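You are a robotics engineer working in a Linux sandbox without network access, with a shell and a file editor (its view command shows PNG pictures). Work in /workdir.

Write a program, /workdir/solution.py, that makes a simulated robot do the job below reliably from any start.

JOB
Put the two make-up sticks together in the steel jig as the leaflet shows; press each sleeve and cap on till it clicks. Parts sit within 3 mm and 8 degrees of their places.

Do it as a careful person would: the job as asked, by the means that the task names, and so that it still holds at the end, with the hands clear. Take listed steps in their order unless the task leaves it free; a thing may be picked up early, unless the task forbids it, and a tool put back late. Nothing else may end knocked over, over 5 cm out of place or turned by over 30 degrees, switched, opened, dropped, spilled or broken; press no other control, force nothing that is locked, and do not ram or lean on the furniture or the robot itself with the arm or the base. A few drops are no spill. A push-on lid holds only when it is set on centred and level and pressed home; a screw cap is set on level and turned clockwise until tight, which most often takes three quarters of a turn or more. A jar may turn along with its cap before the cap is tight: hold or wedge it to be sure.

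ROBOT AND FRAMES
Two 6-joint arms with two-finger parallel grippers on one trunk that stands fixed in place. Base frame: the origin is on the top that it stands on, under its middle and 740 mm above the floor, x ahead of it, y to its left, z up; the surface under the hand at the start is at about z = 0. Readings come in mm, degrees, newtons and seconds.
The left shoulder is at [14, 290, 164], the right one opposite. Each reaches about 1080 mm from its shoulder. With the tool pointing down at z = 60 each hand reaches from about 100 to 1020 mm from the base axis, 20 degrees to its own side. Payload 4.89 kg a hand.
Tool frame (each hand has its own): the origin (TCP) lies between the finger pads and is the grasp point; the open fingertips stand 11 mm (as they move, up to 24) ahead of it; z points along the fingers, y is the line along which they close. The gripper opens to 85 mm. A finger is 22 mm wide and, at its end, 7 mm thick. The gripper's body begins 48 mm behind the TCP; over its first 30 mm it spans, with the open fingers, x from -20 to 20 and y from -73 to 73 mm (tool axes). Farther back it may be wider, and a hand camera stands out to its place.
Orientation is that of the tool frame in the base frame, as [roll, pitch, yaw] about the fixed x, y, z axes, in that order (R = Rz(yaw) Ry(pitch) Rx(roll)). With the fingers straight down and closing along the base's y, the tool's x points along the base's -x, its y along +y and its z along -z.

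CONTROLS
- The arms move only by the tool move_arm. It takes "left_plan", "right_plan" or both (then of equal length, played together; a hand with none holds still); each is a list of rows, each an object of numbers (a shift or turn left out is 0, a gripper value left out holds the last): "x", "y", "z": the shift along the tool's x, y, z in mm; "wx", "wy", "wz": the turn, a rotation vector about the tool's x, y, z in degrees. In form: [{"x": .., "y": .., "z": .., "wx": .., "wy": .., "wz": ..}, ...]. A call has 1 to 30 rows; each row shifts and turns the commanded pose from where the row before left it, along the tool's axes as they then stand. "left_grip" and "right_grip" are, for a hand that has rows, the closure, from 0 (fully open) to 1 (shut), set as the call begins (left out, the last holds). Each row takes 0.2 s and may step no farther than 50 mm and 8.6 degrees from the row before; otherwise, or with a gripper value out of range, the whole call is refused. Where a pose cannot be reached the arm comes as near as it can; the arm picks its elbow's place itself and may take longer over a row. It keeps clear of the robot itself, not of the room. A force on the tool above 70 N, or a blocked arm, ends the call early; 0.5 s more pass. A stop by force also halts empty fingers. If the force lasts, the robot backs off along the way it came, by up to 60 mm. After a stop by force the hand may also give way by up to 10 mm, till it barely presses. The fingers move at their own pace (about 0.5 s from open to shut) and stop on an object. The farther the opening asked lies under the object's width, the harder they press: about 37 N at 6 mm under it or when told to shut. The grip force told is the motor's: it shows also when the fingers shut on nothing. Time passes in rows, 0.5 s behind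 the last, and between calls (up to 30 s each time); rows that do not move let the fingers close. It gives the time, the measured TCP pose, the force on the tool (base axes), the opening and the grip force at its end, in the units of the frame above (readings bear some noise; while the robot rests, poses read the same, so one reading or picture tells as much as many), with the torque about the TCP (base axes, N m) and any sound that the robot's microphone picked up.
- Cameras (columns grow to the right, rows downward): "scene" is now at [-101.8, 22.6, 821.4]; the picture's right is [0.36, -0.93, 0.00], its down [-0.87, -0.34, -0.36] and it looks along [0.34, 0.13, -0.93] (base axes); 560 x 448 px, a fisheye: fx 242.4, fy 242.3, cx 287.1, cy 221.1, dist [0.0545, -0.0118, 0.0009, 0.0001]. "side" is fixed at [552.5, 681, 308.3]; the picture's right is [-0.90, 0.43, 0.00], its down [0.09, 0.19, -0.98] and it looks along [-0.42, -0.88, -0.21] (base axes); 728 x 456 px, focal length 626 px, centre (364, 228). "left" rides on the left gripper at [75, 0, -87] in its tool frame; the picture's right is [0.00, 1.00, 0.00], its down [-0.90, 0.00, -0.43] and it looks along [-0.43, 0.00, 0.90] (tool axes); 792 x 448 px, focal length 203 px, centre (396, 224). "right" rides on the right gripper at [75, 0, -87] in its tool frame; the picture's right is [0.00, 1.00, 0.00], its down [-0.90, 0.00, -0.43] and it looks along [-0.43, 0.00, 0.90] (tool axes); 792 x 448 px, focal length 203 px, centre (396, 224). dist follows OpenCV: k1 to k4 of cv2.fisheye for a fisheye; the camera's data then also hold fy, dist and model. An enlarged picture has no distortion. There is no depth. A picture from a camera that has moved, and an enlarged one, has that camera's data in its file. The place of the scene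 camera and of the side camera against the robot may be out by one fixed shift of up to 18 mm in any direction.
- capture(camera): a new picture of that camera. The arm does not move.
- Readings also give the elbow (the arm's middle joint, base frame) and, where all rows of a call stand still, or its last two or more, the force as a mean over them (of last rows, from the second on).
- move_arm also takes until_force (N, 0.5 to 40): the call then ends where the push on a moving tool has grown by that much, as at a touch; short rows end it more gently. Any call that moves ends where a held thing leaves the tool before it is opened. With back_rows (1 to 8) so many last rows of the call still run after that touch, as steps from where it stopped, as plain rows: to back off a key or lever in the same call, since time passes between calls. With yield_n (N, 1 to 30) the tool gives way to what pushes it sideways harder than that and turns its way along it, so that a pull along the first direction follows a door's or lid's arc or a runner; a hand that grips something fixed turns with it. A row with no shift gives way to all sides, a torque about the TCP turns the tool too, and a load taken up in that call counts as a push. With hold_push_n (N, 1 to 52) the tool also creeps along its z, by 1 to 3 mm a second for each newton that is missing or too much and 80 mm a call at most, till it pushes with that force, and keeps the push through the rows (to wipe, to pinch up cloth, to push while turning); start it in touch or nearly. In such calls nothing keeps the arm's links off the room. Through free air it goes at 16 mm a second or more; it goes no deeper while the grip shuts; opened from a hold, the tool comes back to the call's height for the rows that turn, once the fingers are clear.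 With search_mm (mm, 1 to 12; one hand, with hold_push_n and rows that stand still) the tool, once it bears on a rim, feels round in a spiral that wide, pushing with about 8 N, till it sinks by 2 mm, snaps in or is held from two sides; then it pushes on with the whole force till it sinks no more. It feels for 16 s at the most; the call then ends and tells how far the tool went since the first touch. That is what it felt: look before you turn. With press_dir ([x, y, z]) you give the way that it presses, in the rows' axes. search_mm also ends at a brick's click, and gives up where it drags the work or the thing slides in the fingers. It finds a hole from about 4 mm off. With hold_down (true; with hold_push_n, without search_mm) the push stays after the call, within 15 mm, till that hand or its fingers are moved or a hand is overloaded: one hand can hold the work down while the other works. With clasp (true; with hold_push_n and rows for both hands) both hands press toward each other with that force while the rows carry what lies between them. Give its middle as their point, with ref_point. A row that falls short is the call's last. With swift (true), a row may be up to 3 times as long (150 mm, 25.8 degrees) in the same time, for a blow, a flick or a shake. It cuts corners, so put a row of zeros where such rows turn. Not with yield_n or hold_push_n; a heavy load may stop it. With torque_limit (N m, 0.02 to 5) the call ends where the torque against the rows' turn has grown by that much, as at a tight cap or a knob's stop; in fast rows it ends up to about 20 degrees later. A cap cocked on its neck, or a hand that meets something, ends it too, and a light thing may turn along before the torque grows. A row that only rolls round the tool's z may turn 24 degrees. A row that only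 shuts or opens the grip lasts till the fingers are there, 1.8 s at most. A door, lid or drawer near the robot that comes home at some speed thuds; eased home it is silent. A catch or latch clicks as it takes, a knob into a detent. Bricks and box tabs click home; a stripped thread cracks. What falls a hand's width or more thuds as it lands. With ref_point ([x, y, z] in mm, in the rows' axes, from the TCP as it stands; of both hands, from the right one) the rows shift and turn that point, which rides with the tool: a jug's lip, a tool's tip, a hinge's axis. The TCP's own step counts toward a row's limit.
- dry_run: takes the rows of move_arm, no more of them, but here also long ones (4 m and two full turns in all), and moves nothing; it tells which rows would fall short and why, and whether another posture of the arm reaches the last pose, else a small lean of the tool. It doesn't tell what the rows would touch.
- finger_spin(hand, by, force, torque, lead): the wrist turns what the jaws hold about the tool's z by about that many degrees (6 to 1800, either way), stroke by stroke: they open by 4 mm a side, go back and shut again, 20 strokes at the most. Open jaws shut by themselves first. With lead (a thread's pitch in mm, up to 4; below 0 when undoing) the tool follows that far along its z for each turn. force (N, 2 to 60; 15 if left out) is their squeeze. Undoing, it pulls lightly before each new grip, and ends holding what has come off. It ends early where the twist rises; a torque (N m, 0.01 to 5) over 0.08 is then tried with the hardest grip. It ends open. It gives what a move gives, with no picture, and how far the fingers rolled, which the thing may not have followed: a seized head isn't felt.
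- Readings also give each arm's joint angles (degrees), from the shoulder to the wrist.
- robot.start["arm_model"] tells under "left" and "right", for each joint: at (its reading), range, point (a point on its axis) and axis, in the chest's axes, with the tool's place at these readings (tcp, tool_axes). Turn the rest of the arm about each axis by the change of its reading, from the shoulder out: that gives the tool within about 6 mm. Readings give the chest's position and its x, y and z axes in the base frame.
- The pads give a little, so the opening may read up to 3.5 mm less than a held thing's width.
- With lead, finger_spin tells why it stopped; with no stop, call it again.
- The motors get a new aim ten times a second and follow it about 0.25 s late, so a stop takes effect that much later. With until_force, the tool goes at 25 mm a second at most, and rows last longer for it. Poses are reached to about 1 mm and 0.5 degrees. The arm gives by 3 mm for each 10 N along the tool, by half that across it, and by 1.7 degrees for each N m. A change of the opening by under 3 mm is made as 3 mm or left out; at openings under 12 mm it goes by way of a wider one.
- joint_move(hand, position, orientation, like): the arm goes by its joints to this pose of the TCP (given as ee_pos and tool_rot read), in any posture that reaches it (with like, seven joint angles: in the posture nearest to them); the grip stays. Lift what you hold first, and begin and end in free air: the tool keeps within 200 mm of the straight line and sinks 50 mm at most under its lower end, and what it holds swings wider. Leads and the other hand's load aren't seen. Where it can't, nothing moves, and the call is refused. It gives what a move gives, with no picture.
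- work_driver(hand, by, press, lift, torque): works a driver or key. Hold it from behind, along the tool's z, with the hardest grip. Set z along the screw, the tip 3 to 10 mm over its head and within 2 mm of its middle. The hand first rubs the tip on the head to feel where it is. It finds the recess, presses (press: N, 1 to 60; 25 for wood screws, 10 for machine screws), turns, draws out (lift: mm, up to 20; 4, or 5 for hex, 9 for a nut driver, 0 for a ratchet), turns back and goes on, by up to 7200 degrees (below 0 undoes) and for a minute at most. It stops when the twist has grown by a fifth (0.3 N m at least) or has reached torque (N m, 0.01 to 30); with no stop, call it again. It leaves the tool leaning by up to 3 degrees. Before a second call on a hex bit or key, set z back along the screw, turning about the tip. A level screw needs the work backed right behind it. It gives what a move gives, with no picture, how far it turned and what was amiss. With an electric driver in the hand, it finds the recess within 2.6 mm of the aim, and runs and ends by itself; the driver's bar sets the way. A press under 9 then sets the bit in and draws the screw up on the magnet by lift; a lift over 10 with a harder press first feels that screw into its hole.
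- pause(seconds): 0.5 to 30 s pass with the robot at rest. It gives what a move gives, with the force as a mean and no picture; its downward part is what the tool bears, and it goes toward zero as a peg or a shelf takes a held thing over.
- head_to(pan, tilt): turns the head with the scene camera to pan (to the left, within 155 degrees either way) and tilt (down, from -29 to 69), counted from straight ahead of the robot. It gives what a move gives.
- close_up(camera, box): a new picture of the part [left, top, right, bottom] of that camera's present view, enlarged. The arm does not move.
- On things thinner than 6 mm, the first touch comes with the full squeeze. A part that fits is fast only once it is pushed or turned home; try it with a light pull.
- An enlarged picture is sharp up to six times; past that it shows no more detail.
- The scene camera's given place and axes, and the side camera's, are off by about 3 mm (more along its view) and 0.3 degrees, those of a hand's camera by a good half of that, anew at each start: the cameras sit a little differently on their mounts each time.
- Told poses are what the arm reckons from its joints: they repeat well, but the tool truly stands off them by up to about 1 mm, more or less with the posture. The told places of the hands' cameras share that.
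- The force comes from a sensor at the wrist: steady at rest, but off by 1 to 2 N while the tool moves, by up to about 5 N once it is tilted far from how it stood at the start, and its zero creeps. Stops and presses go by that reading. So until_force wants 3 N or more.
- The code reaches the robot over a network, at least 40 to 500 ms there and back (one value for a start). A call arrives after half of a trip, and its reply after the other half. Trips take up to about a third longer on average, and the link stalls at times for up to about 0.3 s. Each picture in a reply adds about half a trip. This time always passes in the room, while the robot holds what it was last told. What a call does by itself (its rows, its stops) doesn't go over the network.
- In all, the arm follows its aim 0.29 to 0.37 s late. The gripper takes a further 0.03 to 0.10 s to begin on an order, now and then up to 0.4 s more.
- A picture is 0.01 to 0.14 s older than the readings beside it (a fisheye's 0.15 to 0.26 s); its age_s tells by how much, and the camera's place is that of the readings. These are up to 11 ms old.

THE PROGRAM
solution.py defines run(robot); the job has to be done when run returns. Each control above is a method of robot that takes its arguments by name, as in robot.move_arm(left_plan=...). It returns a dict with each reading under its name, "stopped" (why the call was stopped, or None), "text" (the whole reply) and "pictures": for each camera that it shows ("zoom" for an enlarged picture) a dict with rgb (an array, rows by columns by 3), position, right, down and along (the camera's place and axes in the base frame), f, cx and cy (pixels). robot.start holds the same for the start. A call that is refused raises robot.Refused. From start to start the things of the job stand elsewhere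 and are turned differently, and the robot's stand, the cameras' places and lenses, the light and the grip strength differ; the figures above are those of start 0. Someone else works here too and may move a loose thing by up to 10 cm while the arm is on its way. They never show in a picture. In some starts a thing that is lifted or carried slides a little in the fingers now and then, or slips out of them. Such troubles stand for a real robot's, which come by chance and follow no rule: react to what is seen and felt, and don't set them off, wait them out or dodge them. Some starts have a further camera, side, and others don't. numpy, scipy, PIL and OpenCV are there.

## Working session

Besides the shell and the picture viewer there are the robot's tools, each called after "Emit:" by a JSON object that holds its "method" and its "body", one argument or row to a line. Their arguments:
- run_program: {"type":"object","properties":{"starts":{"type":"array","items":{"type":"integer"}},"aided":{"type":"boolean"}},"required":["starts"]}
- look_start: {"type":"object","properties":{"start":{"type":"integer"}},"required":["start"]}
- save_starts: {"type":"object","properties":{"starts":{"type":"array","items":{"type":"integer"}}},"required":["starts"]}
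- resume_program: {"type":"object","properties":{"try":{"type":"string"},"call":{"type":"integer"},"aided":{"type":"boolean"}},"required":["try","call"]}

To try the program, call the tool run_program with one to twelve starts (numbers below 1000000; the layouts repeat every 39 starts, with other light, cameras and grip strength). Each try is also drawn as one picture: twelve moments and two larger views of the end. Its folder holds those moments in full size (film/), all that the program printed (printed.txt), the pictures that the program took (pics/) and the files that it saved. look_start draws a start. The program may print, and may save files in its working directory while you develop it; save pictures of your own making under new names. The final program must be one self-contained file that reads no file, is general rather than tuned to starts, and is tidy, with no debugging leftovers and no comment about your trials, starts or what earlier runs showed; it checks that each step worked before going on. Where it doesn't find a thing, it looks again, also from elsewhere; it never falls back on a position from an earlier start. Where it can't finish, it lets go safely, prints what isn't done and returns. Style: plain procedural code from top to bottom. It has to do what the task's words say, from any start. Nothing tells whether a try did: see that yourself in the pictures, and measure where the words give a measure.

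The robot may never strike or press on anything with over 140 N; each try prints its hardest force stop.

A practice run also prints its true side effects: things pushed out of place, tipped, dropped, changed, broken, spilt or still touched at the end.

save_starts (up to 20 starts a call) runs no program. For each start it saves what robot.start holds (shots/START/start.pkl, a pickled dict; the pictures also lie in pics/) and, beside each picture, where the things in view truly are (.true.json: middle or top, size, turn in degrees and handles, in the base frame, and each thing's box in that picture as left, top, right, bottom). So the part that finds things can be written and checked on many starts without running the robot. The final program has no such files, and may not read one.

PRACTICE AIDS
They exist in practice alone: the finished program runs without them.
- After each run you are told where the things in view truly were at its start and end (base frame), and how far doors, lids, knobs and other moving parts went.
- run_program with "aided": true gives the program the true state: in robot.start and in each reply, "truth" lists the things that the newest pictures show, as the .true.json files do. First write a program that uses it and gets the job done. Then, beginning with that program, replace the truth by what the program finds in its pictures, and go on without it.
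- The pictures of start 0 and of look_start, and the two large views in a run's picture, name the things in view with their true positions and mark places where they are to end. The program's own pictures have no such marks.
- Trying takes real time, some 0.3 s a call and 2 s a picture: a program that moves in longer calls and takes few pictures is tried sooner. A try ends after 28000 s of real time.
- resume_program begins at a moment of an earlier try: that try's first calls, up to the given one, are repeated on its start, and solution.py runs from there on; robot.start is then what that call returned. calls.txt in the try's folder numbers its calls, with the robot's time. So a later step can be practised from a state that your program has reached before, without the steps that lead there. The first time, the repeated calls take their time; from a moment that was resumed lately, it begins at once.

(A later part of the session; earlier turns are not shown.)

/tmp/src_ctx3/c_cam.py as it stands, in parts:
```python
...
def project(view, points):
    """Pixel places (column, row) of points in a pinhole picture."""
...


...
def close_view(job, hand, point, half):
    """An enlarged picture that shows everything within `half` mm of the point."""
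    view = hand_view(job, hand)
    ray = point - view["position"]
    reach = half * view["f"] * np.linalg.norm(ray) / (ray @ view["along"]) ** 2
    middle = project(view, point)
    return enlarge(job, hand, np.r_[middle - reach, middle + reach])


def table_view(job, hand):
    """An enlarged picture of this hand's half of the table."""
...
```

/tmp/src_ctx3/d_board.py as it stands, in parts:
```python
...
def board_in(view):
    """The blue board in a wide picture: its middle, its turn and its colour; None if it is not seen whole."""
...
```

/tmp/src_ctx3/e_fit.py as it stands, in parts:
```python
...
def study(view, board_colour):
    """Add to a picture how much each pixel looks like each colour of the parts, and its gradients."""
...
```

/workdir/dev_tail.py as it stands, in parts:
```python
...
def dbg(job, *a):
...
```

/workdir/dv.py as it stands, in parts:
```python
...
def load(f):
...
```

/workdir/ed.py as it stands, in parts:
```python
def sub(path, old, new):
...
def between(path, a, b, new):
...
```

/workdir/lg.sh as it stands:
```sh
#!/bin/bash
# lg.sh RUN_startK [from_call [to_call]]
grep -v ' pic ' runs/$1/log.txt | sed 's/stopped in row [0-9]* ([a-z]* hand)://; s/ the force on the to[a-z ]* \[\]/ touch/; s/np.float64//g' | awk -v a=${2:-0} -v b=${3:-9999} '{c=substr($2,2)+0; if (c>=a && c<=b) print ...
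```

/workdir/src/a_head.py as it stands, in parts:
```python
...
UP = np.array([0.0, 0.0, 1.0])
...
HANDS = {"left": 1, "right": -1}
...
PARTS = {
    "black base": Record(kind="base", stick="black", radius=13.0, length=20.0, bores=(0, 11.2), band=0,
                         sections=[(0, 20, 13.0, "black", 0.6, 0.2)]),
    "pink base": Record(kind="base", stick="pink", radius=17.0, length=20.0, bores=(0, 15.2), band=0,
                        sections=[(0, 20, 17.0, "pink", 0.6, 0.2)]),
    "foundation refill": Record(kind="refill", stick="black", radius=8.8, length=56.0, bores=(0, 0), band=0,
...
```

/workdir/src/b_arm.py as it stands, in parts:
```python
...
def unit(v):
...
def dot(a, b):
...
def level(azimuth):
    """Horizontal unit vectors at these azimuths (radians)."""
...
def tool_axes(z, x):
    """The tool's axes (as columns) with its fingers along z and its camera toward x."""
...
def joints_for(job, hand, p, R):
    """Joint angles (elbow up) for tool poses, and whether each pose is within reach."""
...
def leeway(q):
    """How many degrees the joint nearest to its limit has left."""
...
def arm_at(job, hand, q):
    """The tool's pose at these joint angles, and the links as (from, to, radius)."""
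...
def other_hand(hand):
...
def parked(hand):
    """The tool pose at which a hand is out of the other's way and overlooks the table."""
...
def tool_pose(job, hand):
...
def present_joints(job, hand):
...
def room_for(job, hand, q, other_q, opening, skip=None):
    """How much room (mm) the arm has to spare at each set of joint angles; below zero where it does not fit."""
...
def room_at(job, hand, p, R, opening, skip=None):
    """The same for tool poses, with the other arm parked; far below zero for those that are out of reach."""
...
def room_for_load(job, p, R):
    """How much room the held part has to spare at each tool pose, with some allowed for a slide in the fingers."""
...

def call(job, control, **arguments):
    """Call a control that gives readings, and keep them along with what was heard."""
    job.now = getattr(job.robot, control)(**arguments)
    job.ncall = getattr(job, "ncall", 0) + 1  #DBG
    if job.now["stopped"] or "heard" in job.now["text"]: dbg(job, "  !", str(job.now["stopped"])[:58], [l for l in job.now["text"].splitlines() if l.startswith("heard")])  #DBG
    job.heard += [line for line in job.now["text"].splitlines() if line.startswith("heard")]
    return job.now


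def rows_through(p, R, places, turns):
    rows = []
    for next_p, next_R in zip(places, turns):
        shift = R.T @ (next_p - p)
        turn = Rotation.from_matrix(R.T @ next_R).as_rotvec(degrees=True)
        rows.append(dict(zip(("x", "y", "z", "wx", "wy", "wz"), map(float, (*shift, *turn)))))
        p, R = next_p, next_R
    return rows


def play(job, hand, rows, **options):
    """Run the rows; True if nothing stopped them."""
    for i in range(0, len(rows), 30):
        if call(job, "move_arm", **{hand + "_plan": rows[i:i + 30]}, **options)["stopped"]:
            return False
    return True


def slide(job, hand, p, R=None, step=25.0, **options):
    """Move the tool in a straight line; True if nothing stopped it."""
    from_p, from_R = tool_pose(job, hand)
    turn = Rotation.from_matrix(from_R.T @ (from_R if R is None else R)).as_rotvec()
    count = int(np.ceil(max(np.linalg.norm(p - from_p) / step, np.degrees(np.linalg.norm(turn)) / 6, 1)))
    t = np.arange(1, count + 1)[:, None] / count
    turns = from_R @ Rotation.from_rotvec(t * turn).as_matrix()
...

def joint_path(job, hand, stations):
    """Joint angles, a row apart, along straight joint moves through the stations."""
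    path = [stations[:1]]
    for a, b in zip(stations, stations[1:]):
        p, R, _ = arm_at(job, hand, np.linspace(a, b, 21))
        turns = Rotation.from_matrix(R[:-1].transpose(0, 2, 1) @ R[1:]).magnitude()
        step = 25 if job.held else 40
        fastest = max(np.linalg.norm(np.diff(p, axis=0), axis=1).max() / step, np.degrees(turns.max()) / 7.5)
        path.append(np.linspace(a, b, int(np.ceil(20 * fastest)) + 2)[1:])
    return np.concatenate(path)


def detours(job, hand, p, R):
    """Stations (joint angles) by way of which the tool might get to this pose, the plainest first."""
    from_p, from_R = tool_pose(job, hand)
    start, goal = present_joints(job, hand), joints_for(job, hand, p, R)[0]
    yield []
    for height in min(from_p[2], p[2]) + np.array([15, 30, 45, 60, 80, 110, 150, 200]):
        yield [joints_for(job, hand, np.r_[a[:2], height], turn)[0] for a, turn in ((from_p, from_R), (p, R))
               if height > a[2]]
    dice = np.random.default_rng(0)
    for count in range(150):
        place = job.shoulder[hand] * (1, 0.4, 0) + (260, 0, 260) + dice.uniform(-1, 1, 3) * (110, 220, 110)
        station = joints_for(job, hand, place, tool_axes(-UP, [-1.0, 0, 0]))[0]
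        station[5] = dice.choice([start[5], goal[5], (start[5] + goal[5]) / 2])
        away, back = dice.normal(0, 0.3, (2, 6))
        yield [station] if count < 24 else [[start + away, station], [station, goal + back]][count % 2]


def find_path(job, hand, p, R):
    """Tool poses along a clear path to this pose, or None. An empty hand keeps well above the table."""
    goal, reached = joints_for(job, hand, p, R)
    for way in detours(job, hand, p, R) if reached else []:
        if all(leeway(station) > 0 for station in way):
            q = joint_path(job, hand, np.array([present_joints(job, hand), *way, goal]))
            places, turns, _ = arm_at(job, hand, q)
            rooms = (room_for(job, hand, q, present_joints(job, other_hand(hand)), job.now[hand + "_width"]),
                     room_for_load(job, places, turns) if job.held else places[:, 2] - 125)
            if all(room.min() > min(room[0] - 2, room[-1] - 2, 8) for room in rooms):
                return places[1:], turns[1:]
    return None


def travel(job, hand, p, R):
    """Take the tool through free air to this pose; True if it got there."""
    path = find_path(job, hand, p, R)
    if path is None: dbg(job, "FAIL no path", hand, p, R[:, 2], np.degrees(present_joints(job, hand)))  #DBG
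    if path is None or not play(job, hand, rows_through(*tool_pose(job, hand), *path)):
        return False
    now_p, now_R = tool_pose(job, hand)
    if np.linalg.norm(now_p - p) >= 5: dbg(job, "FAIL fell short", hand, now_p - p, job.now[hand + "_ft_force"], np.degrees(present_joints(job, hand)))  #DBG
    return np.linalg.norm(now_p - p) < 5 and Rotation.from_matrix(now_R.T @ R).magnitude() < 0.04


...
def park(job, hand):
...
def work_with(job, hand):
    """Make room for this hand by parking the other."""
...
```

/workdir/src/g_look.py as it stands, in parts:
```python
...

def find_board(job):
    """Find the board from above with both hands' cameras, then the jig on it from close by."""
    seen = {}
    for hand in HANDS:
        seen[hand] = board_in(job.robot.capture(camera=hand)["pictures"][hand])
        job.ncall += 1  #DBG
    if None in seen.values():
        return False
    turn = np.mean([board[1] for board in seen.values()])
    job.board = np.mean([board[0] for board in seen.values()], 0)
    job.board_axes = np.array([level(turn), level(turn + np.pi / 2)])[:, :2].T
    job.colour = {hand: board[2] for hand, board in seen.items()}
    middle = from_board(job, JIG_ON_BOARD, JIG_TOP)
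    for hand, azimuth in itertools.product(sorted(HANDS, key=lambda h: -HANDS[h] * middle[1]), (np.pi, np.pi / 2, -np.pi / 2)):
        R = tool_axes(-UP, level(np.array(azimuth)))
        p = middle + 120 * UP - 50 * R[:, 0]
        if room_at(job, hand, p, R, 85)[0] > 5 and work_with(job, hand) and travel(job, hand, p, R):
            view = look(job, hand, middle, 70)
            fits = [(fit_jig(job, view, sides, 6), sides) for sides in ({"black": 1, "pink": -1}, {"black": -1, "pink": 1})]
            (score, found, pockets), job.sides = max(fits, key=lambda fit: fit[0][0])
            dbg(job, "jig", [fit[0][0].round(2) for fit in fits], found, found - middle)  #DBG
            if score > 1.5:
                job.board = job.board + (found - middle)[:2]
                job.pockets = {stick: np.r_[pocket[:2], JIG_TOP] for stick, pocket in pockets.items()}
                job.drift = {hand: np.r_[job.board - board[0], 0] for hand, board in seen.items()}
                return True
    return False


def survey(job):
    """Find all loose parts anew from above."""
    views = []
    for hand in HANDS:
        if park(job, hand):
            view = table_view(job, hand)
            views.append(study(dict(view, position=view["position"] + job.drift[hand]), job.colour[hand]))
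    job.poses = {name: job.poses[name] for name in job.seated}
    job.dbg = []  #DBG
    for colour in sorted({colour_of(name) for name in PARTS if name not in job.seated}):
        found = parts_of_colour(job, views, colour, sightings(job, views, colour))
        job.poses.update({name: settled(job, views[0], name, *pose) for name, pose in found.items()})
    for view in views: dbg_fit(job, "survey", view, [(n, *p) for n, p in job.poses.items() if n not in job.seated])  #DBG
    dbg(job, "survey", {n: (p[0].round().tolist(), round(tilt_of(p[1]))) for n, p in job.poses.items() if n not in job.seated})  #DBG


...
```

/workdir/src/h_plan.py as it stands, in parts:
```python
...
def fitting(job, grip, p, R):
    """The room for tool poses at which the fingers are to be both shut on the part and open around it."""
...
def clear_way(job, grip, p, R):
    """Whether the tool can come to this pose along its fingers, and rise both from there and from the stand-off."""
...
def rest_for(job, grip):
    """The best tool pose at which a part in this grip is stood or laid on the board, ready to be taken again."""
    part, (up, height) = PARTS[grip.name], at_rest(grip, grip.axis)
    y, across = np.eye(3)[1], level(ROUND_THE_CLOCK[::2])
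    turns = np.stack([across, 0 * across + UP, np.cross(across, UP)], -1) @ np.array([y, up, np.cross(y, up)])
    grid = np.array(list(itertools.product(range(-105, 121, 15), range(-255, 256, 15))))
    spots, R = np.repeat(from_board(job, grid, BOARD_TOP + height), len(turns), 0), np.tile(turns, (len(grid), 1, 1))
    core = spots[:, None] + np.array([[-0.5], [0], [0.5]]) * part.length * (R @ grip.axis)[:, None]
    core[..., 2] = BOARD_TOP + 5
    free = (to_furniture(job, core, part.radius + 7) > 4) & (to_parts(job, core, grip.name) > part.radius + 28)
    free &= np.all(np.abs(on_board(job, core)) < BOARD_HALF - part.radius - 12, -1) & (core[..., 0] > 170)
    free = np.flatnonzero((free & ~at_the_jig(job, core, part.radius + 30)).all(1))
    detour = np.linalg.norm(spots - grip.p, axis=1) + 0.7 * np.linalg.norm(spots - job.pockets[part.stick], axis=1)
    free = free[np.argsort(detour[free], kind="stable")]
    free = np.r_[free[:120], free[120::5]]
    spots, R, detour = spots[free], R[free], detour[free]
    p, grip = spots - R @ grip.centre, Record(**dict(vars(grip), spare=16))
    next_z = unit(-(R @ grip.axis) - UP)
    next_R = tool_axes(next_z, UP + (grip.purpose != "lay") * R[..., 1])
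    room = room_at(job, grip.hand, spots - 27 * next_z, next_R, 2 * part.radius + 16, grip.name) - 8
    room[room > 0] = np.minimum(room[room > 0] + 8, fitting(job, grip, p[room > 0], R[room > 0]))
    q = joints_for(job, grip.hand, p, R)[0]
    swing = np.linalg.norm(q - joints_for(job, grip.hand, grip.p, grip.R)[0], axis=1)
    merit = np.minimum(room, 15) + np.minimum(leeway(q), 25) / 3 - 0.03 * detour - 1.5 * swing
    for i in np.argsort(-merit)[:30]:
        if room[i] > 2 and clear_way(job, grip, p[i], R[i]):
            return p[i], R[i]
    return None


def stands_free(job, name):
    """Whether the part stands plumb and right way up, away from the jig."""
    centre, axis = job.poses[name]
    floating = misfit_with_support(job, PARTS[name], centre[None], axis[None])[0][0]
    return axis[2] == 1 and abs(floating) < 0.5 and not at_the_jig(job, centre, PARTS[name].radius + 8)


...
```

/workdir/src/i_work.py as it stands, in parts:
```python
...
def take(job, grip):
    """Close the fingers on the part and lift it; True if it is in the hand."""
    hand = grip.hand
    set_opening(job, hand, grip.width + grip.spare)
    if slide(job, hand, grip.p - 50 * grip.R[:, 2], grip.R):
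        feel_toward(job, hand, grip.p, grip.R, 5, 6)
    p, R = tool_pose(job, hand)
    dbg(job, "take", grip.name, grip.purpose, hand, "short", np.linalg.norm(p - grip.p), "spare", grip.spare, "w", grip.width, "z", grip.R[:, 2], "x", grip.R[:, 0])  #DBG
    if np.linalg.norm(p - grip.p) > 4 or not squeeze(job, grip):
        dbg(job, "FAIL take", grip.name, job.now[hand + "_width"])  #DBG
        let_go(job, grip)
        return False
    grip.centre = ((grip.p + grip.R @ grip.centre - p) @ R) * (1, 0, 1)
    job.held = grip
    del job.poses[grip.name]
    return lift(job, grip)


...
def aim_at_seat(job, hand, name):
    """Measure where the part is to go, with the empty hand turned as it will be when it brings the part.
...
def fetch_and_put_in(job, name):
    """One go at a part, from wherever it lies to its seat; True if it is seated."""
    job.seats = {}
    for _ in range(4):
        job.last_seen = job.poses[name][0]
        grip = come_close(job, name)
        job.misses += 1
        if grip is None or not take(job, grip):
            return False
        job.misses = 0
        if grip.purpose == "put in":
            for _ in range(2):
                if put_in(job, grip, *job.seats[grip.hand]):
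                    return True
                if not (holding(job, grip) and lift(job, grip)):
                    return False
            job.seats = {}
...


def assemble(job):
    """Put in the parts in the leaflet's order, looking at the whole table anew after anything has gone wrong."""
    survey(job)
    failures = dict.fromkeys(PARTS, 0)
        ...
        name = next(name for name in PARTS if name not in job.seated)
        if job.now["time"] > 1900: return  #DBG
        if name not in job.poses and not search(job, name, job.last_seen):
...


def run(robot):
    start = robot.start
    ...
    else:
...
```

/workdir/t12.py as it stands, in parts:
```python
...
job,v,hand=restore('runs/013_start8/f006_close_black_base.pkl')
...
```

```bash
cd /workdir && cp -r src old/src_run018 && cat > /tmp/e.py <<'E'
from ed import *
sub('src/g_look.py','''    views = []
    for hand in HANDS:
        if park(job, hand):
            view = table_view(job, hand)
            views.append(study(dict(view, position=view["position"] + job.drift[hand]), job.colour[hand]))
''','''    views = []
    for hand in [hand for hand in HANDS if park(job, hand)]:
        view = table_view(job, hand)
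        views.append(study(dict(view, position=view["position"] + job.drift[hand]), job.colour[hand]))
''')
between('src/b_arm.py','def joint_path(','def find_path(','''def joint_path(job, hand, stations):
    """Joint angles, a row apart, along straight joint moves through the stations; a load does not cut the corners."""
    path = [stations[:1]]
    for a, b in zip(stations, stations[1:]):
        p, R, _ = arm_at(job, hand, np.linspace(a, b, 21))
        turns = Rotation.from_matrix(R[:-1].transpose(0, 2, 1) @ R[1:]).magnitude()
        step, turn = (16, 6) if job.held else (40, 7.5)
        fastest = max(np.linalg.norm(np.diff(p, axis=0), axis=1).max() / step, np.degrees(turns.max()) / turn)
        path += [np.linspace(a, b, int(np.ceil(20 * fastest)) + 2)[1:]] + [b[None]] * bool(job.held)
    return np.concatenate(path)


def low_ways(job, hand, p, R):
    """Stations for carrying a part to this pose, first those that keep it so low that it cannot fall far."""
    from_p, from_R = tool_pose(job, hand)
    dice, low, count = np.random.default_rng(0), min(from_p[2], p[2]), 400
    aside, short = dice.choice([0, 55, 80], (2, count, 1)) * level(dice.uniform(0, 2 * np.pi, (2, count)))
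    places = np.stack(np.broadcast_arrays(from_p, from_p + aside, p + short, p + 0.7 * short, p), 1)
    places[:, 1:3, 2] = low + dice.choice([0, 0, 10, 20, 40], (count, 1))
    places[:, 3, 2] = np.maximum(places[:, 2, 2], p[2])
    places = np.unique(places, axis=0)
    heights = (places[:, 1:, 2] + places[:, :-1, 2]) / 2 - low
    risk = dot(np.linalg.norm(np.diff(places, axis=1), axis=2), 1 + (heights / 25) ** 2)
    for way in places[np.argsort(risk)]:
        apart = np.linalg.norm(way[1:4] - [from_p, p, p], axis=1) > 1
        apart[2] &= np.linalg.norm(way[3] - way[2]) > 1
        yield joints_for(job, hand, way[1:4], np.array([from_R, R, R]))[0][apart]


def detours(job, hand, p, R):
    """Stations (joint angles) by way of which the tool might get to this pose, the plainest first."""
    from_p, from_R = tool_pose(job, hand)
    start, goal = present_joints(job, hand), joints_for(job, hand, p, R)[0]
    yield from low_ways(job, hand, p, R) if job.held else [[]]
    for height in min(from_p[2], p[2]) + np.array([15, 30, 45, 60, 80, 110, 150, 200]):
        yield [joints_for(job, hand, np.r_[a[:2], height], turn)[0] for a, turn in ((from_p, from_R), (p, R))
               if height > a[2]]
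    dice = np.random.default_rng(0)
    for count in range(150):
        place = job.shoulder[hand] * (1, 0.4, 0) + (260, 0, 260) + dice.uniform(-1, 1, 3) * (110, 220, 110)
        station = joints_for(job, hand, place, tool_axes(-UP, [-1.0, 0, 0]))[0]
        station[5] = dice.choice([start[5], goal[5], (start[5] + goal[5]) / 2])
        away, back = dice.normal(0, 0.3, (2, 6))
        yield [station] if count < 24 else [[start + away, station], [station, goal + back]][count % 2]


''')
between('src/b_arm.py','def find_path(','def travel(','''def stays_clear(room):
    """Whether there is a fair margin all along a path, or hardly less room than at one of its ends."""
    return room.min() > min(room[0] - 2, room[-1] - 2, 8)


def find_path(job, hand, p, R):
    """Tool poses along a clear path to this pose, or None. An empty hand keeps well above the table."""
    goal, reached = joints_for(job, hand, p, R)
    other_q, opening = present_joints(job, other_hand(hand)), job.now[hand + "_width"]
    for way in detours(job, hand, p, R) if reached else []:
        if all(leeway(station) > 0 for station in way):
            q = joint_path(job, hand, np.array([present_joints(job, hand), *way, goal]))
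            places, turns, _ = arm_at(job, hand, q)
            if (stays_clear(room_for_load(job, places, turns) if job.held else places[:, 2] - 125)
                    and stays_clear(room_for(job, hand, q, other_q, opening))):
                if job.held: dbg(job, "carry", job.held.name, len(q), "rows; low end z", (places[:, 2] + (turns @ job.held.centre)[:, 2] - np.abs((turns @ job.held.axis)[:, 2]) * PARTS[job.held.name].length / 2)[::3].round().astype(int).tolist())  #DBG
                return places[1:], turns[1:]
    return None


''')
sub('src/b_arm.py','''    job.heard +=''','''    if job.held and "held thing" in str(job.now["stopped"]): dbg(job, "  dropped", job.held.name, "at", (lambda p, R: (p + R @ job.held.centre, R @ job.held.axis))(*tool_pose(job, job.hand)))  #DBG
    job.heard +=''')
sub('src/i_work.py','''    grip.centre = ((grip.p + grip.R @ grip.centre - p) @ R) * (1, 0, 1)
''','''    if grip.purpose == "put in":
        grip.centre = ((grip.p + grip.R @ grip.centre - p) @ R) * (1, 0, 1)
''')
between('src/h_plan.py','    p, grip = spots - R @ grip.centre','def stands_free','''    p, grip = spots - R @ grip.centre, Record(**dict(vars(grip), spare=16))
    next_grip, next_z = Record(**dict(vars(grip), width=2 * part.radius)), unit(-(R @ grip.axis) - UP)
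    next_p, next_R = spots - 27 * next_z, tool_axes(next_z, UP + (grip.purpose != "lay") * R[..., 1])
    room = room_at(job, grip.hand, next_p, next_R, next_grip.width + next_grip.spare, grip.name) - 8
    room[room > 0] = np.minimum(room[room > 0] + 8, fitting(job, grip, p[room > 0], R[room > 0]))
    q = joints_for(job, grip.hand, p, R)[0]
    swing = np.linalg.norm(q - joints_for(job, grip.hand, grip.p, grip.R)[0], axis=1)
    merit = np.minimum(room, 15) + np.minimum(leeway(q), 25) / 3 - 0.03 * detour - 1.5 * swing
    merit -= 20 * (grip.purpose == "lay") * (np.linalg.norm(p - grip.p, axis=1) < 40)
    for i in np.argsort(-merit)[:40]:
        if room[i] > 2 and clear_way(job, grip, p[i], R[i]) and clear_way(job, next_grip, next_p[i], next_R[i]):
            return p[i], R[i]
    return None


''')
E
cp /tmp/e.py e_tmp.py && python3 e_tmp.py && ./build.sh && cat t12.py && time python3 t12.py 1
```

```text
# coverage of choose_grip for random resting poses
from tv import *
import sys
job,v,hand=restore('runs/013_start8/f006_close_black_base.pkl')
print(job.board, job.pockets)
def setup(job,bx,by):
    d=np.array([bx,by])-job.board; job.board=job.board+d
    job.pockets={k:p+np.r_[d,0] for k,p in job.pockets.items()}
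    for h in HANDS:
        p,R=np.array([380.0,236.0*HANDS[h],600.0]),tool_axes(-UP,[-1.0,0,0])
        q=np.degrees(joints_for(job,h,p,R)[0]); job.now[h+'_joint angles']=list(np.insert(q,2,0)); job.now[h+'_ee_pos']=list(p); job.now[h+'_tool_rot']=[180,0,180]; job.now[h+'_width']=60
def rand_pose(job,rng,name,span=(200,330)):
    part=PARTS[name]
    while True:
        xy=rng.uniform(-1,1,2)*span
        axis=level(np.array(rng.uniform(0,6.28))) if rng.random()<0.7 else UP*rng.choice([1,-1])
        c=from_board(job,xy,60.0)
        for _ in range(6): c=c-UP*misfit_with_support(job,part,c[None],axis[None])[0][0]
        fl,un=misfit_with_support(job,part,c[None],axis[None])
        if un[0]<0.5 and to_stands(job,c)>part.radius+12 and xy[0]<170: return c,axis,xy
if __name__=='__main__':
    rng=np.random.default_rng(int(sys.argv[1])); import collections; C=collections.Counter(); t=time.time()
    for k in range(120):
        setup(job,rng.choice([216,266,316]),rng.uniform(-105,95))
        name=list(PARTS)[rng.integers(8)]
        c,axis,xy=rand_pose(job,rng,name); job.poses={name:(c,axis)}; job.seated=[]
        g=next(grips_for(job,name),None)
        C[(g.purpose+(' ends' if abs(g.axis[1])>.9 else '')) if g else None]+=1
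        if g is None: print(name,'base',c.round(),'board',xy.round(),axis.round(1))
    print(C,(time.time()-t)/120)
[265.82 -54.16] {'black': array([235.68, -21.29,  28.  ]), 'pink': array([235.95, -87.29,  28.  ])}
Counter({'stand': 68, 'lay': 41, 'put in': 9, 'lay ends': 2}) 0.8896837631861368
real	1m47.277s
user	1m45.085s
sys	0m2.067s
```

```bash
cd /workdir && cat > e_tmp.py <<'E'
from ed import *
sub('src/b_arm.py','''    for i in range(0, len(rows), 30):
        if call(job, "move_arm", **{hand + "_plan": rows[i:i + 30]}, **options)["stopped"]:
            return False
    return True
''','''    for i in range(0, len(rows), 30):
        try:
            job.now = job.robot.move_arm(**{hand + "_plan": rows[i:i + 30]}, **options)
        except job.robot.Refused as refusal:
            print("A move was refused:", refusal)
            return False
        job.heard += [line for line in job.now["text"].splitlines() if line.startswith("heard")]
        dbg_call(job)  #DBG
        if job.now["stopped"]:
            return False
    return True
''')
between('src/b_arm.py','def call(job','def rows_through','')
sub('src/b_arm.py','"""Run the rows; True if nothing stopped them."""','"""Run the rows, keeping the readings and what was heard; True if nothing stopped them."""')
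sub('src/c_cam.py','''    middle = project(view, point)
''','''    middle = np.clip(project(view, point), 0, view["rgb"].shape[1::-1])
''')
sub('src/g_look.py','''def find_board(job):
    """Find the board from above with both hands' cameras, then the jig on it from close by."""
    seen = {}
    for hand in HANDS:
        seen[hand] = board_in(job.robot.capture(camera=hand)["pictures"][hand])
        job.ncall += 1  #DBG
    if None in seen.values():
''','''def board_from_above(job, hand):
    """The board as this hand sees it from its parking place or, failing that, from nearby; None if it does not."""
    p, R = parked(hand)
    for shift in np.array([(0, 0, 0), (-60, 0, 0), (0, 60, -80), (40, -60, -120)]) * (1, HANDS[hand], 1):
        if travel(job, hand, p + shift, R):
            board = board_in(job.robot.capture(camera=hand)["pictures"][hand])
            job.ncall += 1  #DBG
            if park(job, hand) and board:
                return board
    return None


def find_board(job):
    """Find the board from above with both hands' cameras, then the jig on it from close by."""
    seen = {hand: board_from_above(job, hand) for hand in HANDS}
    if None in seen.values():
''')
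sub('src/i_work.py','''def run(robot):''','''def check_sticks(job):
    """Look at both finished sticks and tell if one is not seen standing in its pocket."""
    for cap in [name for name in job.seated if PARTS[name].kind == "cap"]:
        if not any(work_with(job, hand) and aim_at_seat(job, hand, cap) for hand in (job.hand, other_hand(job.hand))):
            print("The", PARTS[cap].stick, "stick is not seen in its pocket.")


def run(robot):''')
sub('src/i_work.py','''        assemble(job)
''','''        assemble(job)
        check_sticks(job)
''')
E
python3 e_tmp.py && grep -n "call(job" src/*.py; cat >> dev_tail.py <<'E'
def dbg_call(job):
    job.ncall = getattr(job, "ncall", 0) + 1
    if job.now["stopped"] or "heard" in job.now["text"]: dbg(job, "  !", str(job.now["stopped"])[:58], [l for l in job.now["text"].splitlines() if l.startswith("heard")])
    if job.held and "held thing" in str(job.now["stopped"]):
        p, R = tool_pose(job, job.hand); dbg(job, "  dropped", job.held.name, "at", p + R @ job.held.centre, R @ job.held.axis)
E
cat > dev_flip.py <<'E'
FLIP = {"black base", "pink base", "black cap", "pink cap"}
_poc = parts_of_colour
def parts_of_colour(job, views, colour, seen):
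    return {n: (c, -a if n in FLIP else a) for n, (c, a) in _poc(job, views, colour, seen).items()}
_sd = set_down
def set_down(job, grip):
    ok = _sd(job, grip)
    if ok and grip.purpose == "stand" and grip.name in FLIP:
        FLIP.remove(grip.name); dbg(job, "FLIPPED", grip.name)
        survey(job)
    return ok
E
cat build.sh; ./build.sh dev_flip.py; python3 -c "import solution"; sed -i 's/job.now\["time"\] > 1900/job.now["time"] > 2600/' src/i_work.py; ./build.sh dev_flip.py
```

```text
src/b_arm.py:285:        dbg_call(job)  #DBG
#!/bin/bash
# ./build.sh [extra files]  -> solution.py with debug lines ; ./build.sh final -> without
cd /workdir
if [ "$1" = final ]; then cat src/[a-y]_*.py | grep -v '#DBG$' > solution.py; else cat src/[a-y]_*.py dev_tail.py "$@" > solution.py; fi
python3 -c "import ast;ast.parse(open('solution.py').read())"
```

Emit:
{"method": "run_program", "body": {
  "starts": [6,7,9,10],
  "aided": true
}}

```text
start 6: the program ran to its end; ended at 1596 s after 880 calls; force stops 0; side effects: none; picture: runs/019_start6/film.png
truly, at the start (base frame, mm): black twist base middle [203.0, -56.0, 18.0], turned 39.0 degrees; foundation refill middle [407.0, 165.0, 36.0], turned -147.0 degrees; pink twist base middle [224.0, 115.0, 18.0], turned -35.0 degrees; blush refill middle [255.0, -352.0, 24.0], turned -129.0 degrees; slim gold sleeve middle [376.0, 244.0, 19.0], turned 166.0 degrees; black stick cap middle [298.0, 152.0, 21.0], turned -10.0 degrees; wide gold sleeve middle [371.0, 95.0, 26.0], turned 52.0 degrees; pink stick cap middle [187.0, -133.0, 25.0], turned 93.0 degrees; stick leaflet middle [590.0, -49.0, 133.0], turned -85.0 degrees; blue work board middle [316.0, -5.0, 7.0], turned -90.0 degrees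; steel jig middle [286.0, -5.0, 18.0], turned -90.0 degrees
truly, at the end (base frame, mm): black twist base middle [421.0, -80.0, 21.0], turned 30.0 degrees; foundation refill middle [407.0, 165.0, 36.0], turned -147.0 degrees; pink twist base middle [224.0, 115.0, 18.0], turned -35.0 degrees; blush refill middle [255.0, -352.0, 24.0], turned -129.0 degrees; slim gold sleeve middle [376.0, 244.0, 19.0], turned 72.0 degrees; black stick cap middle [298.0, 152.0, 21.0], turned 80.0 degrees; wide gold sleeve middle [371.0, 95.0, 26.0], turned 52.0 degrees; pink stick cap middle [186.0, -133.0, 25.0], turned 165.0 degrees
The black base could not be put in.
Not done: black base, pink base, foundation refill, blush refill, slim sleeve, wide sleeve, black cap, pink cap

start 7: the program ran to its end; ended at 1920 s after 931 calls; force stops 0; side effects: none; picture: runs/019_start7/film.png
truly, at the start (base frame, mm): black twist base middle [405.0, 155.0, 18.0], turned 136.0 degrees; foundation refill middle [391.0, 12.0, 36.0], turned -140.0 degrees; pink twist base middle [221.0, -163.0, 18.0], turned -112.0 degrees; blush refill middle [194.0, -357.0, 32.0], turned -165.0 degrees; slim gold sleeve middle [238.0, 175.0, 19.0], turned 169.0 degrees; black stick cap middle [369.0, -157.0, 21.0], turned -80.0 degrees; wide gold sleeve middle [183.0, -274.0, 26.0], turned -139.0 degrees; pink stick cap middle [388.0, -337.0, 25.0], turned 38.0 degrees; stick leaflet middle [592.0, -67.0, 133.0], turned -85.0 degrees
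truly, at the end (base frame, mm): black twist base middle [375.0, -44.0, 21.0], turned -151.0 degrees; foundation refill middle [391.0, 12.0, 36.0], turned -140.0 degrees; pink twist base middle [221.0, -163.0, 18.0], turned -112.0 degrees; blush refill middle [194.0, -357.0, 32.0], turned -165.0 degrees; slim gold sleeve middle [239.0, 635.0, -178.0], turned -69.0 degrees; black stick cap middle [368.0, -157.0, 21.0], turned -164.0 degrees; wide gold sleeve middle [183.0, -274.0, 26.0], turned -139.0 degrees; pink stick cap middle [388.0, -336.0, 25.0], turned 118.0 degrees
The black base could not be put in.
Not done: black base, pink base, foundation refill, blush refill, slim sleeve, wide sleeve, black cap, pink cap

start 9: the program ran to its end; ended at 1826 s after 972 calls; force stops 0; side effects: none; picture: runs/019_start9/film.png
truly, at the start (base frame, mm): black twist base middle [158.0, 127.0, 18.0], turned 39.0 degrees; foundation refill middle [354.0, 158.0, 36.0], turned -179.0 degrees; pink twist base middle [150.0, -87.0, 18.0], turned 120.0 degrees; blush refill middle [317.0, 23.0, 32.0], turned -45.0 degrees; slim gold sleeve middle [289.0, 453.0, 11.0], turned -91.0 degrees; black stick cap middle [165.0, 49.0, 21.0], turned 162.0 degrees; wide gold sleeve middle [253.0, -46.0, 26.0], turned -174.0 degrees; pink stick cap middle [375.0, 14.0, 25.0], turned -173.0 degrees; stick leaflet middle [538.0, 136.0, 133.0], turned -85.0 degrees; blue work board middle [266.0, 95.0, 7.0], turned -90.0 degrees; steel jig middle [236.0, 95.0, 18.0], turned -90.0 degrees
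truly, at the end (base frame, mm): black twist base middle [353.0, -54.0, 21.0], turned -180.0 degrees; foundation refill middle [354.0, 158.0, 36.0], turned -179.0 degrees; pink twist base middle [150.0, -87.0, 18.0], turned 120.0 degrees; blush refill middle [317.0, 23.0, 32.0], turned -45.0 degrees; slim gold sleeve middle [289.0, 453.0, 11.0], turned -91.0 degrees; black stick cap middle [165.0, 49.0, 21.0], turned -109.0 degrees; wide gold sleeve middle [253.0, -46.0, 26.0], turned -174.0 degrees; pink stick cap middle [360.0, 61.0, 25.0], turned -17.0 degrees
The black base could not be put in.
Not done: black base, pink base, foundation refill, blush refill, slim sleeve, wide sleeve, black cap, pink cap

start 10: the program ran to its end; ended at 1461 s after 812 calls; force stops 0; side effects: none; picture: runs/019_start10/film.png
truly, at the start (base frame, mm): black twist base middle [428.0, 248.0, 18.0], turned 128.0 degrees; foundation refill middle [283.0, 241.0, 36.0], turned -26.0 degrees; pink twist base middle [356.0, 73.0, 18.0], turned -126.0 degrees; blush refill middle [199.0, -72.0, 32.0], turned 4.0 degrees; slim gold sleeve middle [199.0, -25.0, 19.0], turned 178.0 degrees; black stick cap middle [380.0, 158.0, 21.0], turned 178.0 degrees; wide gold sleeve middle [423.0, -271.0, 26.0], turned -174.0 degrees; pink stick cap middle [270.0, -280.0, 25.0], turned -170.0 degrees; stick leaflet middle [591.0, -19.0, 133.0], turned -92.0 degrees; blue work board middle [316.0, -5.0, 7.0], turned -90.0 degrees; steel jig middle [286.0, -5.0, 18.0], turned -90.0 degrees
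truly, at the end (base frame, mm): black twist base middle [390.0, -51.0, 21.0], turned -179.0 degrees; foundation refill middle [283.0, 241.0, 36.0], turned -26.0 degrees; pink twist base middle [356.0, 73.0, 18.0], turned -126.0 degrees; blush refill middle [199.0, -72.0, 32.0], turned 4.0 degrees; slim gold sleeve middle [198.0, -26.0, 19.0], turned -134.0 degrees; black stick cap middle [380.0, 159.0, 21.0], turned 88.0 degrees; wide gold sleeve middle [423.0, -271.0, 26.0], turned -174.0 degrees; pink stick cap middle [270.0, -280.0, 25.0], turned 103.0 degrees
The black base could not be put in.
Not done: black base, pink base, foundation refill, blush refill, slim sleeve, wide sleeve, black cap, pink cap
```

```bash
cd /workdir; python3 chk.py 019 | cut -c1-330; W=200 ./lg.sh 019_start10 0 150 | grep -v survey | head -70
```

```text
019_start6 seated 0 takes 8 clicks  | c73:grip does not settle c118:grip does not settle c188:grip does not settle c233:grip does not settle c305:grip does not settle c349:grip does not settle c419:grip does not settle c489:grip does not settle c534:grip does not settle c604:grip does not settle c648:grip does not settle c718:gr
019_start7 seated 0 takes 9 clicks  | c80:grip does not settle c129:grip does not settle c210:grip does not settle c255:grip does not settle c318:grip does not settle c363:grip does not settle c374:not there black base c446:grip does not settle c492:grip does not settle c571:grip does not settle c625:grip does not settle c692:gr
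019_start9 seated 0 takes 9 clicks  | c81:grip does not settle c128:grip does not settle c190:grip does not settle c236:grip does not settle c323:grip does not settle c370:grip does not settle c433:grip does not settle c479:grip does not settle c596:grip does not settle c643:grip does not settle c713:grip does not settle c799:gr
019_start10 seated 0 takes 8 clicks  | c72:grip does not settle c116:grip does not settle c178:grip does not settle c226:grip does not settle c288:grip does not settle c337:grip does not settle c405:grip does not settle c450:grip does not settle c474:take black base 15.20 c538:grip does not settle c583:grip does not settle c656:
  14.6 c10  jig [(3.56), (1.57)] [285.87  -4.53  28.47] [ 2.2  -1.59  0.47]
  47.0 c20  close black base black b 1.53 black c 0.57 [427.  248.8  18.5] 177 ([428.0, 248.0, 18.0], 0)
  53.3 c23  take black base lay left short 0.67 spare 16 w 26.00 z [ 0.   -0.87 -0.5 ] x [ 0.   -0.5   0.87]
  57.4 c26  carry black base 42 rows; low end z [37, 51, 65, 65, 51, 40, 32, 28, 29, 35, 46, 63, 76, 46]
  70.8 c29  set down black base at [420.48 235.69  21.  ] off [-0.08  0.16  0.72]
  84.1 c39  close black base black b 1.34 black c 0.78 [418.2 235.7  21.5] 92 ([419.0, 236.0, 21.0], 90)
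  96.5 c47  close black base black b 1.59 black c 1.24 [418.5 234.8  22.1] 95 ([419.0, 236.0, 21.0], 90)
 107.9 c55  close black base black b 1.40 black c 0.86 [418.6 236.   21.8] 92 ([419.0, 236.0, 21.0], 90)
 120.8 c63  close black base black b 1.59 black c 1.22 [418.5 235.3  21.6] 95 ([419.0, 236.0, 21.0], 90)
 131.4 c71  close black base black b 1.33 black c 0.67 [418.6 236.   21.7] 89 ([419.0, 236.0, 21.0], 90)
 131.4 c72  FAIL grip does not settle black base
 131.4 c72  RETRY black base
 162.0 c83  close black base black b 1.35 black c 0.78 [418.4 235.7  21.4] 92 ([419.0, 236.0, 21.0], 90)
 175.6 c91  close black base black b 1.35 black c 0.63 [420.5 235.   21.6] 92 ([419.0, 236.0, 21.0], 90)
 188.6 c99  close black base black b 1.42 black c 0.87 [418.3 235.8  21.5] 92 ([419.0, 236.0, 21.0], 90)
 201.9 c107 close black base black b 1.39 black c 0.64 [420.5 235.6  20.8] 92 ([419.0, 236.0, 21.0], 90)
 213.1 c115 close black base black b 1.50 black c 1.92 [420.  236.4  22. ] 92 ([419.0, 236.0, 21.0], 90)
 213.1 c116 FAIL grip does not settle black base
 213.1 c116 RETRY black base
 244.2 c127 close black base black b 0.98 black c 0.36 [419.4 236.2  22.2] 90 ([419.0, 236.0, 21.0], 90)
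 250.3 c130 take black base lay left short 0.79 spare 16 w 20.00 z [ 0.  0. -1.] x [-1. -0.  0.]
 253.7 c133 carry black base 16 rows; low end z [35, 36, 36, 36, 36, 36]
 260.8 c135 set down black base at [420.72  85.69  21.  ] off [ 0.28 -0.59 -0.09]
 273.1 c145 close black base black b 1.46 black c 1.02 [422.1  84.9  21.9] 92 ([421.0, 85.0, 21.0], 90)
```

```bash
cd /workdir && grep -n "slim\|thud" runs/019_start7/log.txt | grep -o "^[0-9]*: *[0-9.]* c[0-9]*\|'slim sleeve': ([^)]*)\|thud" | paste -s | sed 's/\t/ /g' | cut -c1-1500; cat dev_flip.py
```

```text
6:  19.8 c13 'slim sleeve': ([239.0, 176.0, 19.0], 90) 11:  69.5 c27 thud
FLIP = {"black base", "pink base", "black cap", "pink cap"}
_poc = parts_of_colour
def parts_of_colour(job, views, colour, seen):
    return {n: (c, -a if n in FLIP else a) for n, (c, a) in _poc(job, views, colour, seen).items()}
_sd = set_down
def set_down(job, grip):
    ok = _sd(job, grip)
    if ok and grip.purpose == "stand" and grip.name in FLIP:
        FLIP.remove(grip.name); dbg(job, "FLIPPED", grip.name)
        survey(job)
    return ok
```

```bash
cd /workdir && W=200 ./lg.sh 019_start7 0 45 | cut -c1-260; sed -n 12,32p runs/019_start7/calls.txt | paste -s; cd runs/019_start10; python3 ../../mont.py /tmp/m.png 3 520 f004*.jpg f005*.jpg f006*.jpg f007*.jpg f008*.jpg f009*.jpg f010*.jpg f011*.jpg f012*.jpg f013*.jpg f014*.jpg f015*.jpg
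```

```text
  15.5 c10  jig [(3.44), (1.45)] [ 287.33 -103.54   22.89] [-1.68  0.89 -5.11]
  19.8 c13  survey {'black base': ([407.0, 157.0, 18.0], 180), 'black cap': ([372.0, -155.0, 21.0], 90), 'foundation refill': ([392.0, 15.0, 36.0], 0), 'slim sleeve': ([239.0, 176.0, 19.0], 90), 'wide
  58.5 c21  close black base black b 1.38 black c 0.45 [405.2 151.4  13.7] 175 ([405.0, 155.0, 18.0], 0)
  65.2 c24  take black base lay right short 0.39 spare 16 w 26.00 z [ 0.43 -0.75 -0.5 ] x [ 0.25 -0.43  0.87]
  69.5 c27    ! None ['heard: thud']
  69.5 c27  carry black base 44 rows; low end z [37, 49, 60, 71, 69, 54, 42, 36, 38, 47, 65, 81, 81, 66, 41]
  84.7 c30  set down black base at [391.97 136.62  21.  ] off [0.06 0.63 0.12]
  98.6 c40  close black base black b 1.23 black c 0.59 [390.1 133.2  17.3] 88 ([391.0, 136.0, 21.0], 90)
12 20.0 s close_up	13 20.3 s close_up	14 44.9 s dry_run	15 46.1 s move_arm	16 53.1 s move_arm	17 55.2 s move_arm	18 55.3 s close_up	19 56.9 s move_arm	20 57.0 s close_up	21 58.5 s move_arm	22 61.0 s move_arm	23 62.2 s move_arm	24 65.2 s move_arm	25 66.4 s move_arm	26 67.5 s move_arm	27 69.5 s move_arm	28 77.1 s move_arm	29 80.6 s move_arm	30 84.7 s move_arm	31 85.9 s move_arm	32 87.9 s move_arm
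```

View /tmp/m.png

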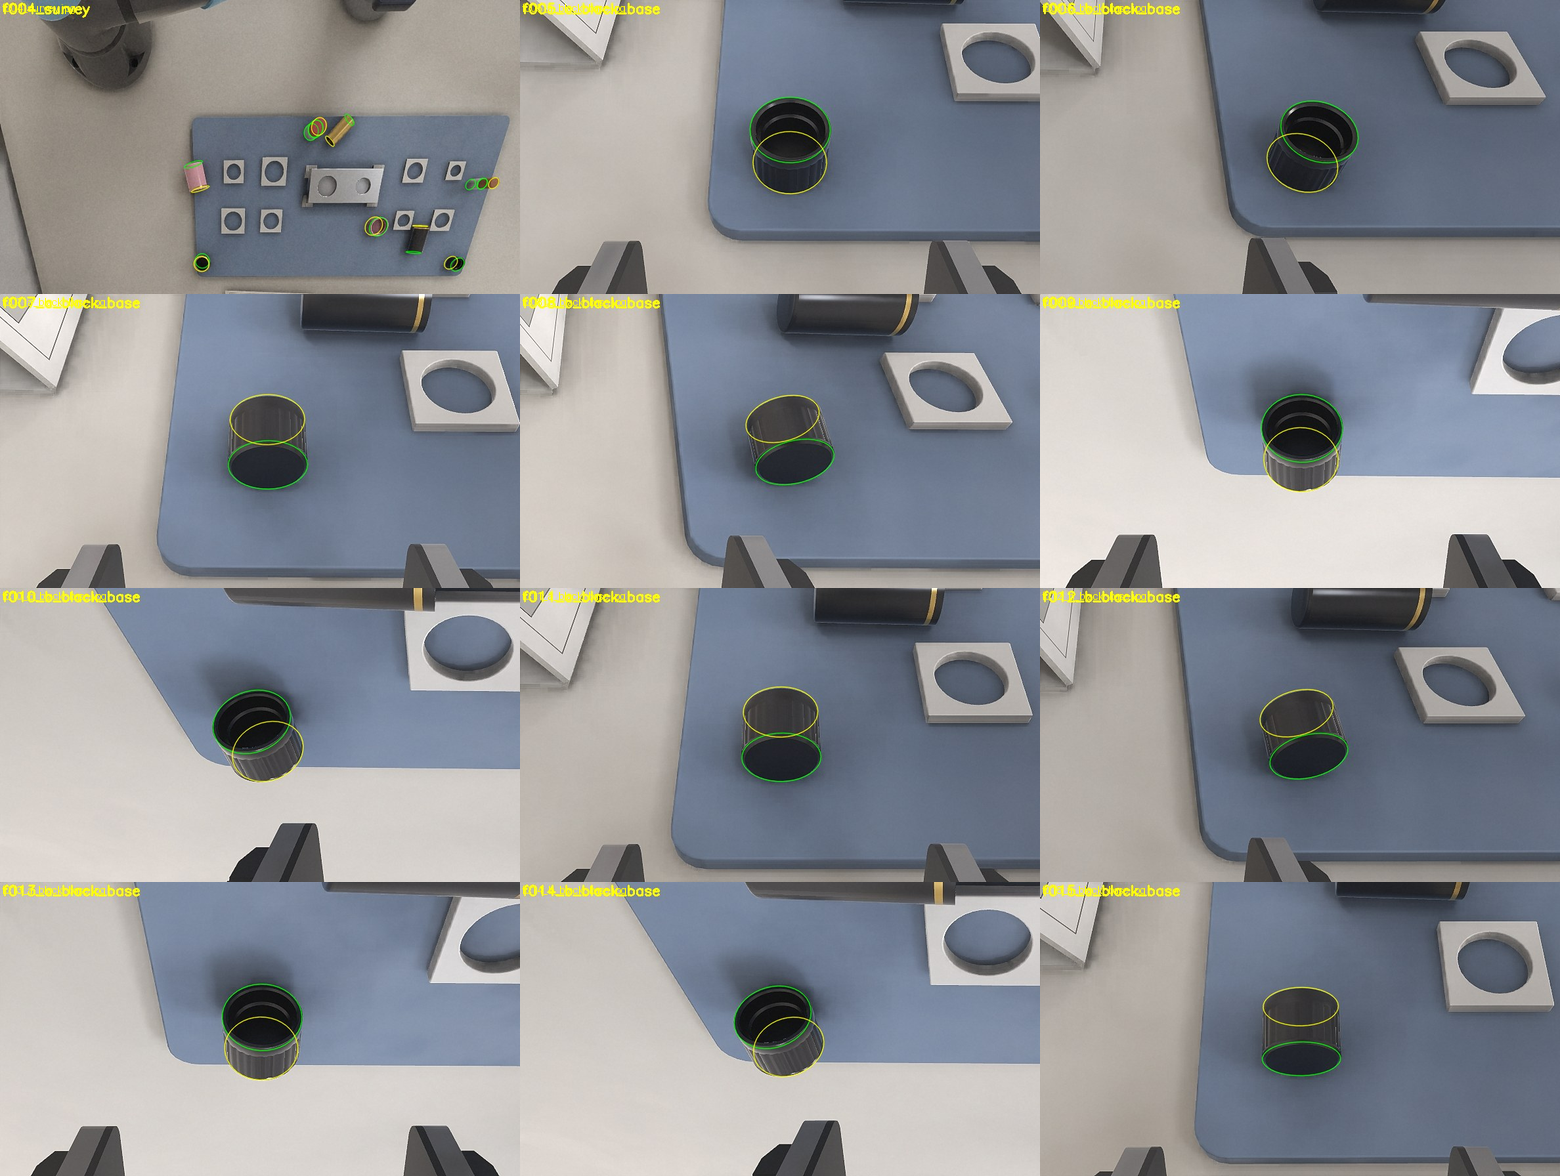

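```bash
cd /workdir && cat > solution.py <<'E'
def run(robot):
    for k in range(7):
        r = robot.capture(camera="scene")
        print(round(r.get("time", 0)), [(t["centre"]) for t in r.get("truth", []) if "slim" in t["name"]], [l for l in r["text"].splitlines() if l.startswith("heard")])
        r = robot.pause(seconds=20)
        print("  ", r["time"], [l for l in r["text"].splitlines() if l.startswith("heard")])
E
python3 - <<'E'
import pickle,glob
for f in sorted(glob.glob('runs/019_start7/f00[3-8]*.pkl')):
    st,v=pickle.load(open(f,'rb')); print(f[-22:],st['now']['time'],[t['centre'] for t in st['truth'] if 'slim' in t['name']], st['now']['right_ee_pos'], st['now']['right_elbow'])
E
grep -n "^7 \|^ *7[: ]" truth_tab.txt | head
```

```text
start7/f003_survey.pkl 19.8 [[238.0, 175.0, 19.0]] [381.3, -235.2, 599.4] [8.9, -421.1, 586.0]
start7/f004_survey.pkl 19.8 [[238.0, 175.0, 19.0]] [381.3, -235.2, 599.4] [8.9, -421.1, 586.0]
/f005_a_black_base.pkl 58.5 [[238.0, 175.0, 19.0]] [367.1, 229.0, 71.0] [204.0, -57.9, 333.9]
/f006_b_black_base.pkl 58.5 [[238.0, 175.0, 19.0]] [367.1, 229.0, 71.0] [204.0, -57.9, 333.9]
/f007_a_black_base.pkl 98.6 [[239.0, 635.0, -178.0]] [356.2, 199.9, 88.6] [192.0, -121.0, 436.0]
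/f008_b_black_base.pkl 98.6 [[239.0, 635.0, -178.0]] [356.2, 199.9, 88.6] [192.0, -121.0, 436.0]
```

Emit:
{"method": "run_program", "body": {
  "starts": [7],
  "aided": true
}}

```text
start 7: the program ran to its end; ended at 146 s after 14 calls; force stops 0; side effects: none; picture: runs/020_start7/film.png
truly, at the start (base frame, mm): black twist base middle [405.0, 155.0, 18.0], turned 136.0 degrees; foundation refill middle [391.0, 12.0, 36.0], turned -140.0 degrees; pink twist base middle [221.0, -163.0, 18.0], turned -112.0 degrees; blush refill middle [194.0, -357.0, 32.0], turned -165.0 degrees; slim gold sleeve middle [238.0, 175.0, 19.0], turned 169.0 degrees; black stick cap middle [369.0, -157.0, 21.0], turned -80.0 degrees; wide gold sleeve middle [183.0, -274.0, 26.0], turned -139.0 degrees; pink stick cap middle [388.0, -337.0, 25.0], turned 38.0 degrees; stick leaflet middle [592.0, -67.0, 133.0], turned -85.0 degrees
truly, at the end (base frame, mm): black twist base middle [405.0, 155.0, 18.0], turned 136.0 degrees; foundation refill middle [391.0, 12.0, 36.0], turned -140.0 degrees; pink twist base middle [221.0, -163.0, 18.0], turned -112.0 degrees; blush refill middle [194.0, -357.0, 32.0], turned -165.0 degrees; slim gold sleeve middle [238.0, 175.0, 19.0], turned 169.0 degrees; black stick cap middle [369.0, -157.0, 21.0], turned -80.0 degrees; wide gold sleeve middle [183.0, -274.0, 26.0], turned -139.0 degrees; pink stick cap middle [388.0, -337.0, 25.0], turned 38.0 degrees; stick leaflet middle [592.0, -67.0, 133.0], turned -85.0 degrees
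0 [[238.0, 175.0, 19.0]] []
   20.8 []
0 [[238.0, 175.0, 19.0]] []
   41.7 []
0 [[238.0, 175.0, 19.0]] []
   62.5 []
0 [[238.0, 175.0, 19.0]] []
   83.4 []
0 [[238.0, 175.0, 19.0]] []
   104.2 []
0 [[238.0, 175.0, 19.0]] []
   125.0 []
0 [[238.0, 175.0, 19.0]] []
   145.9 []
```

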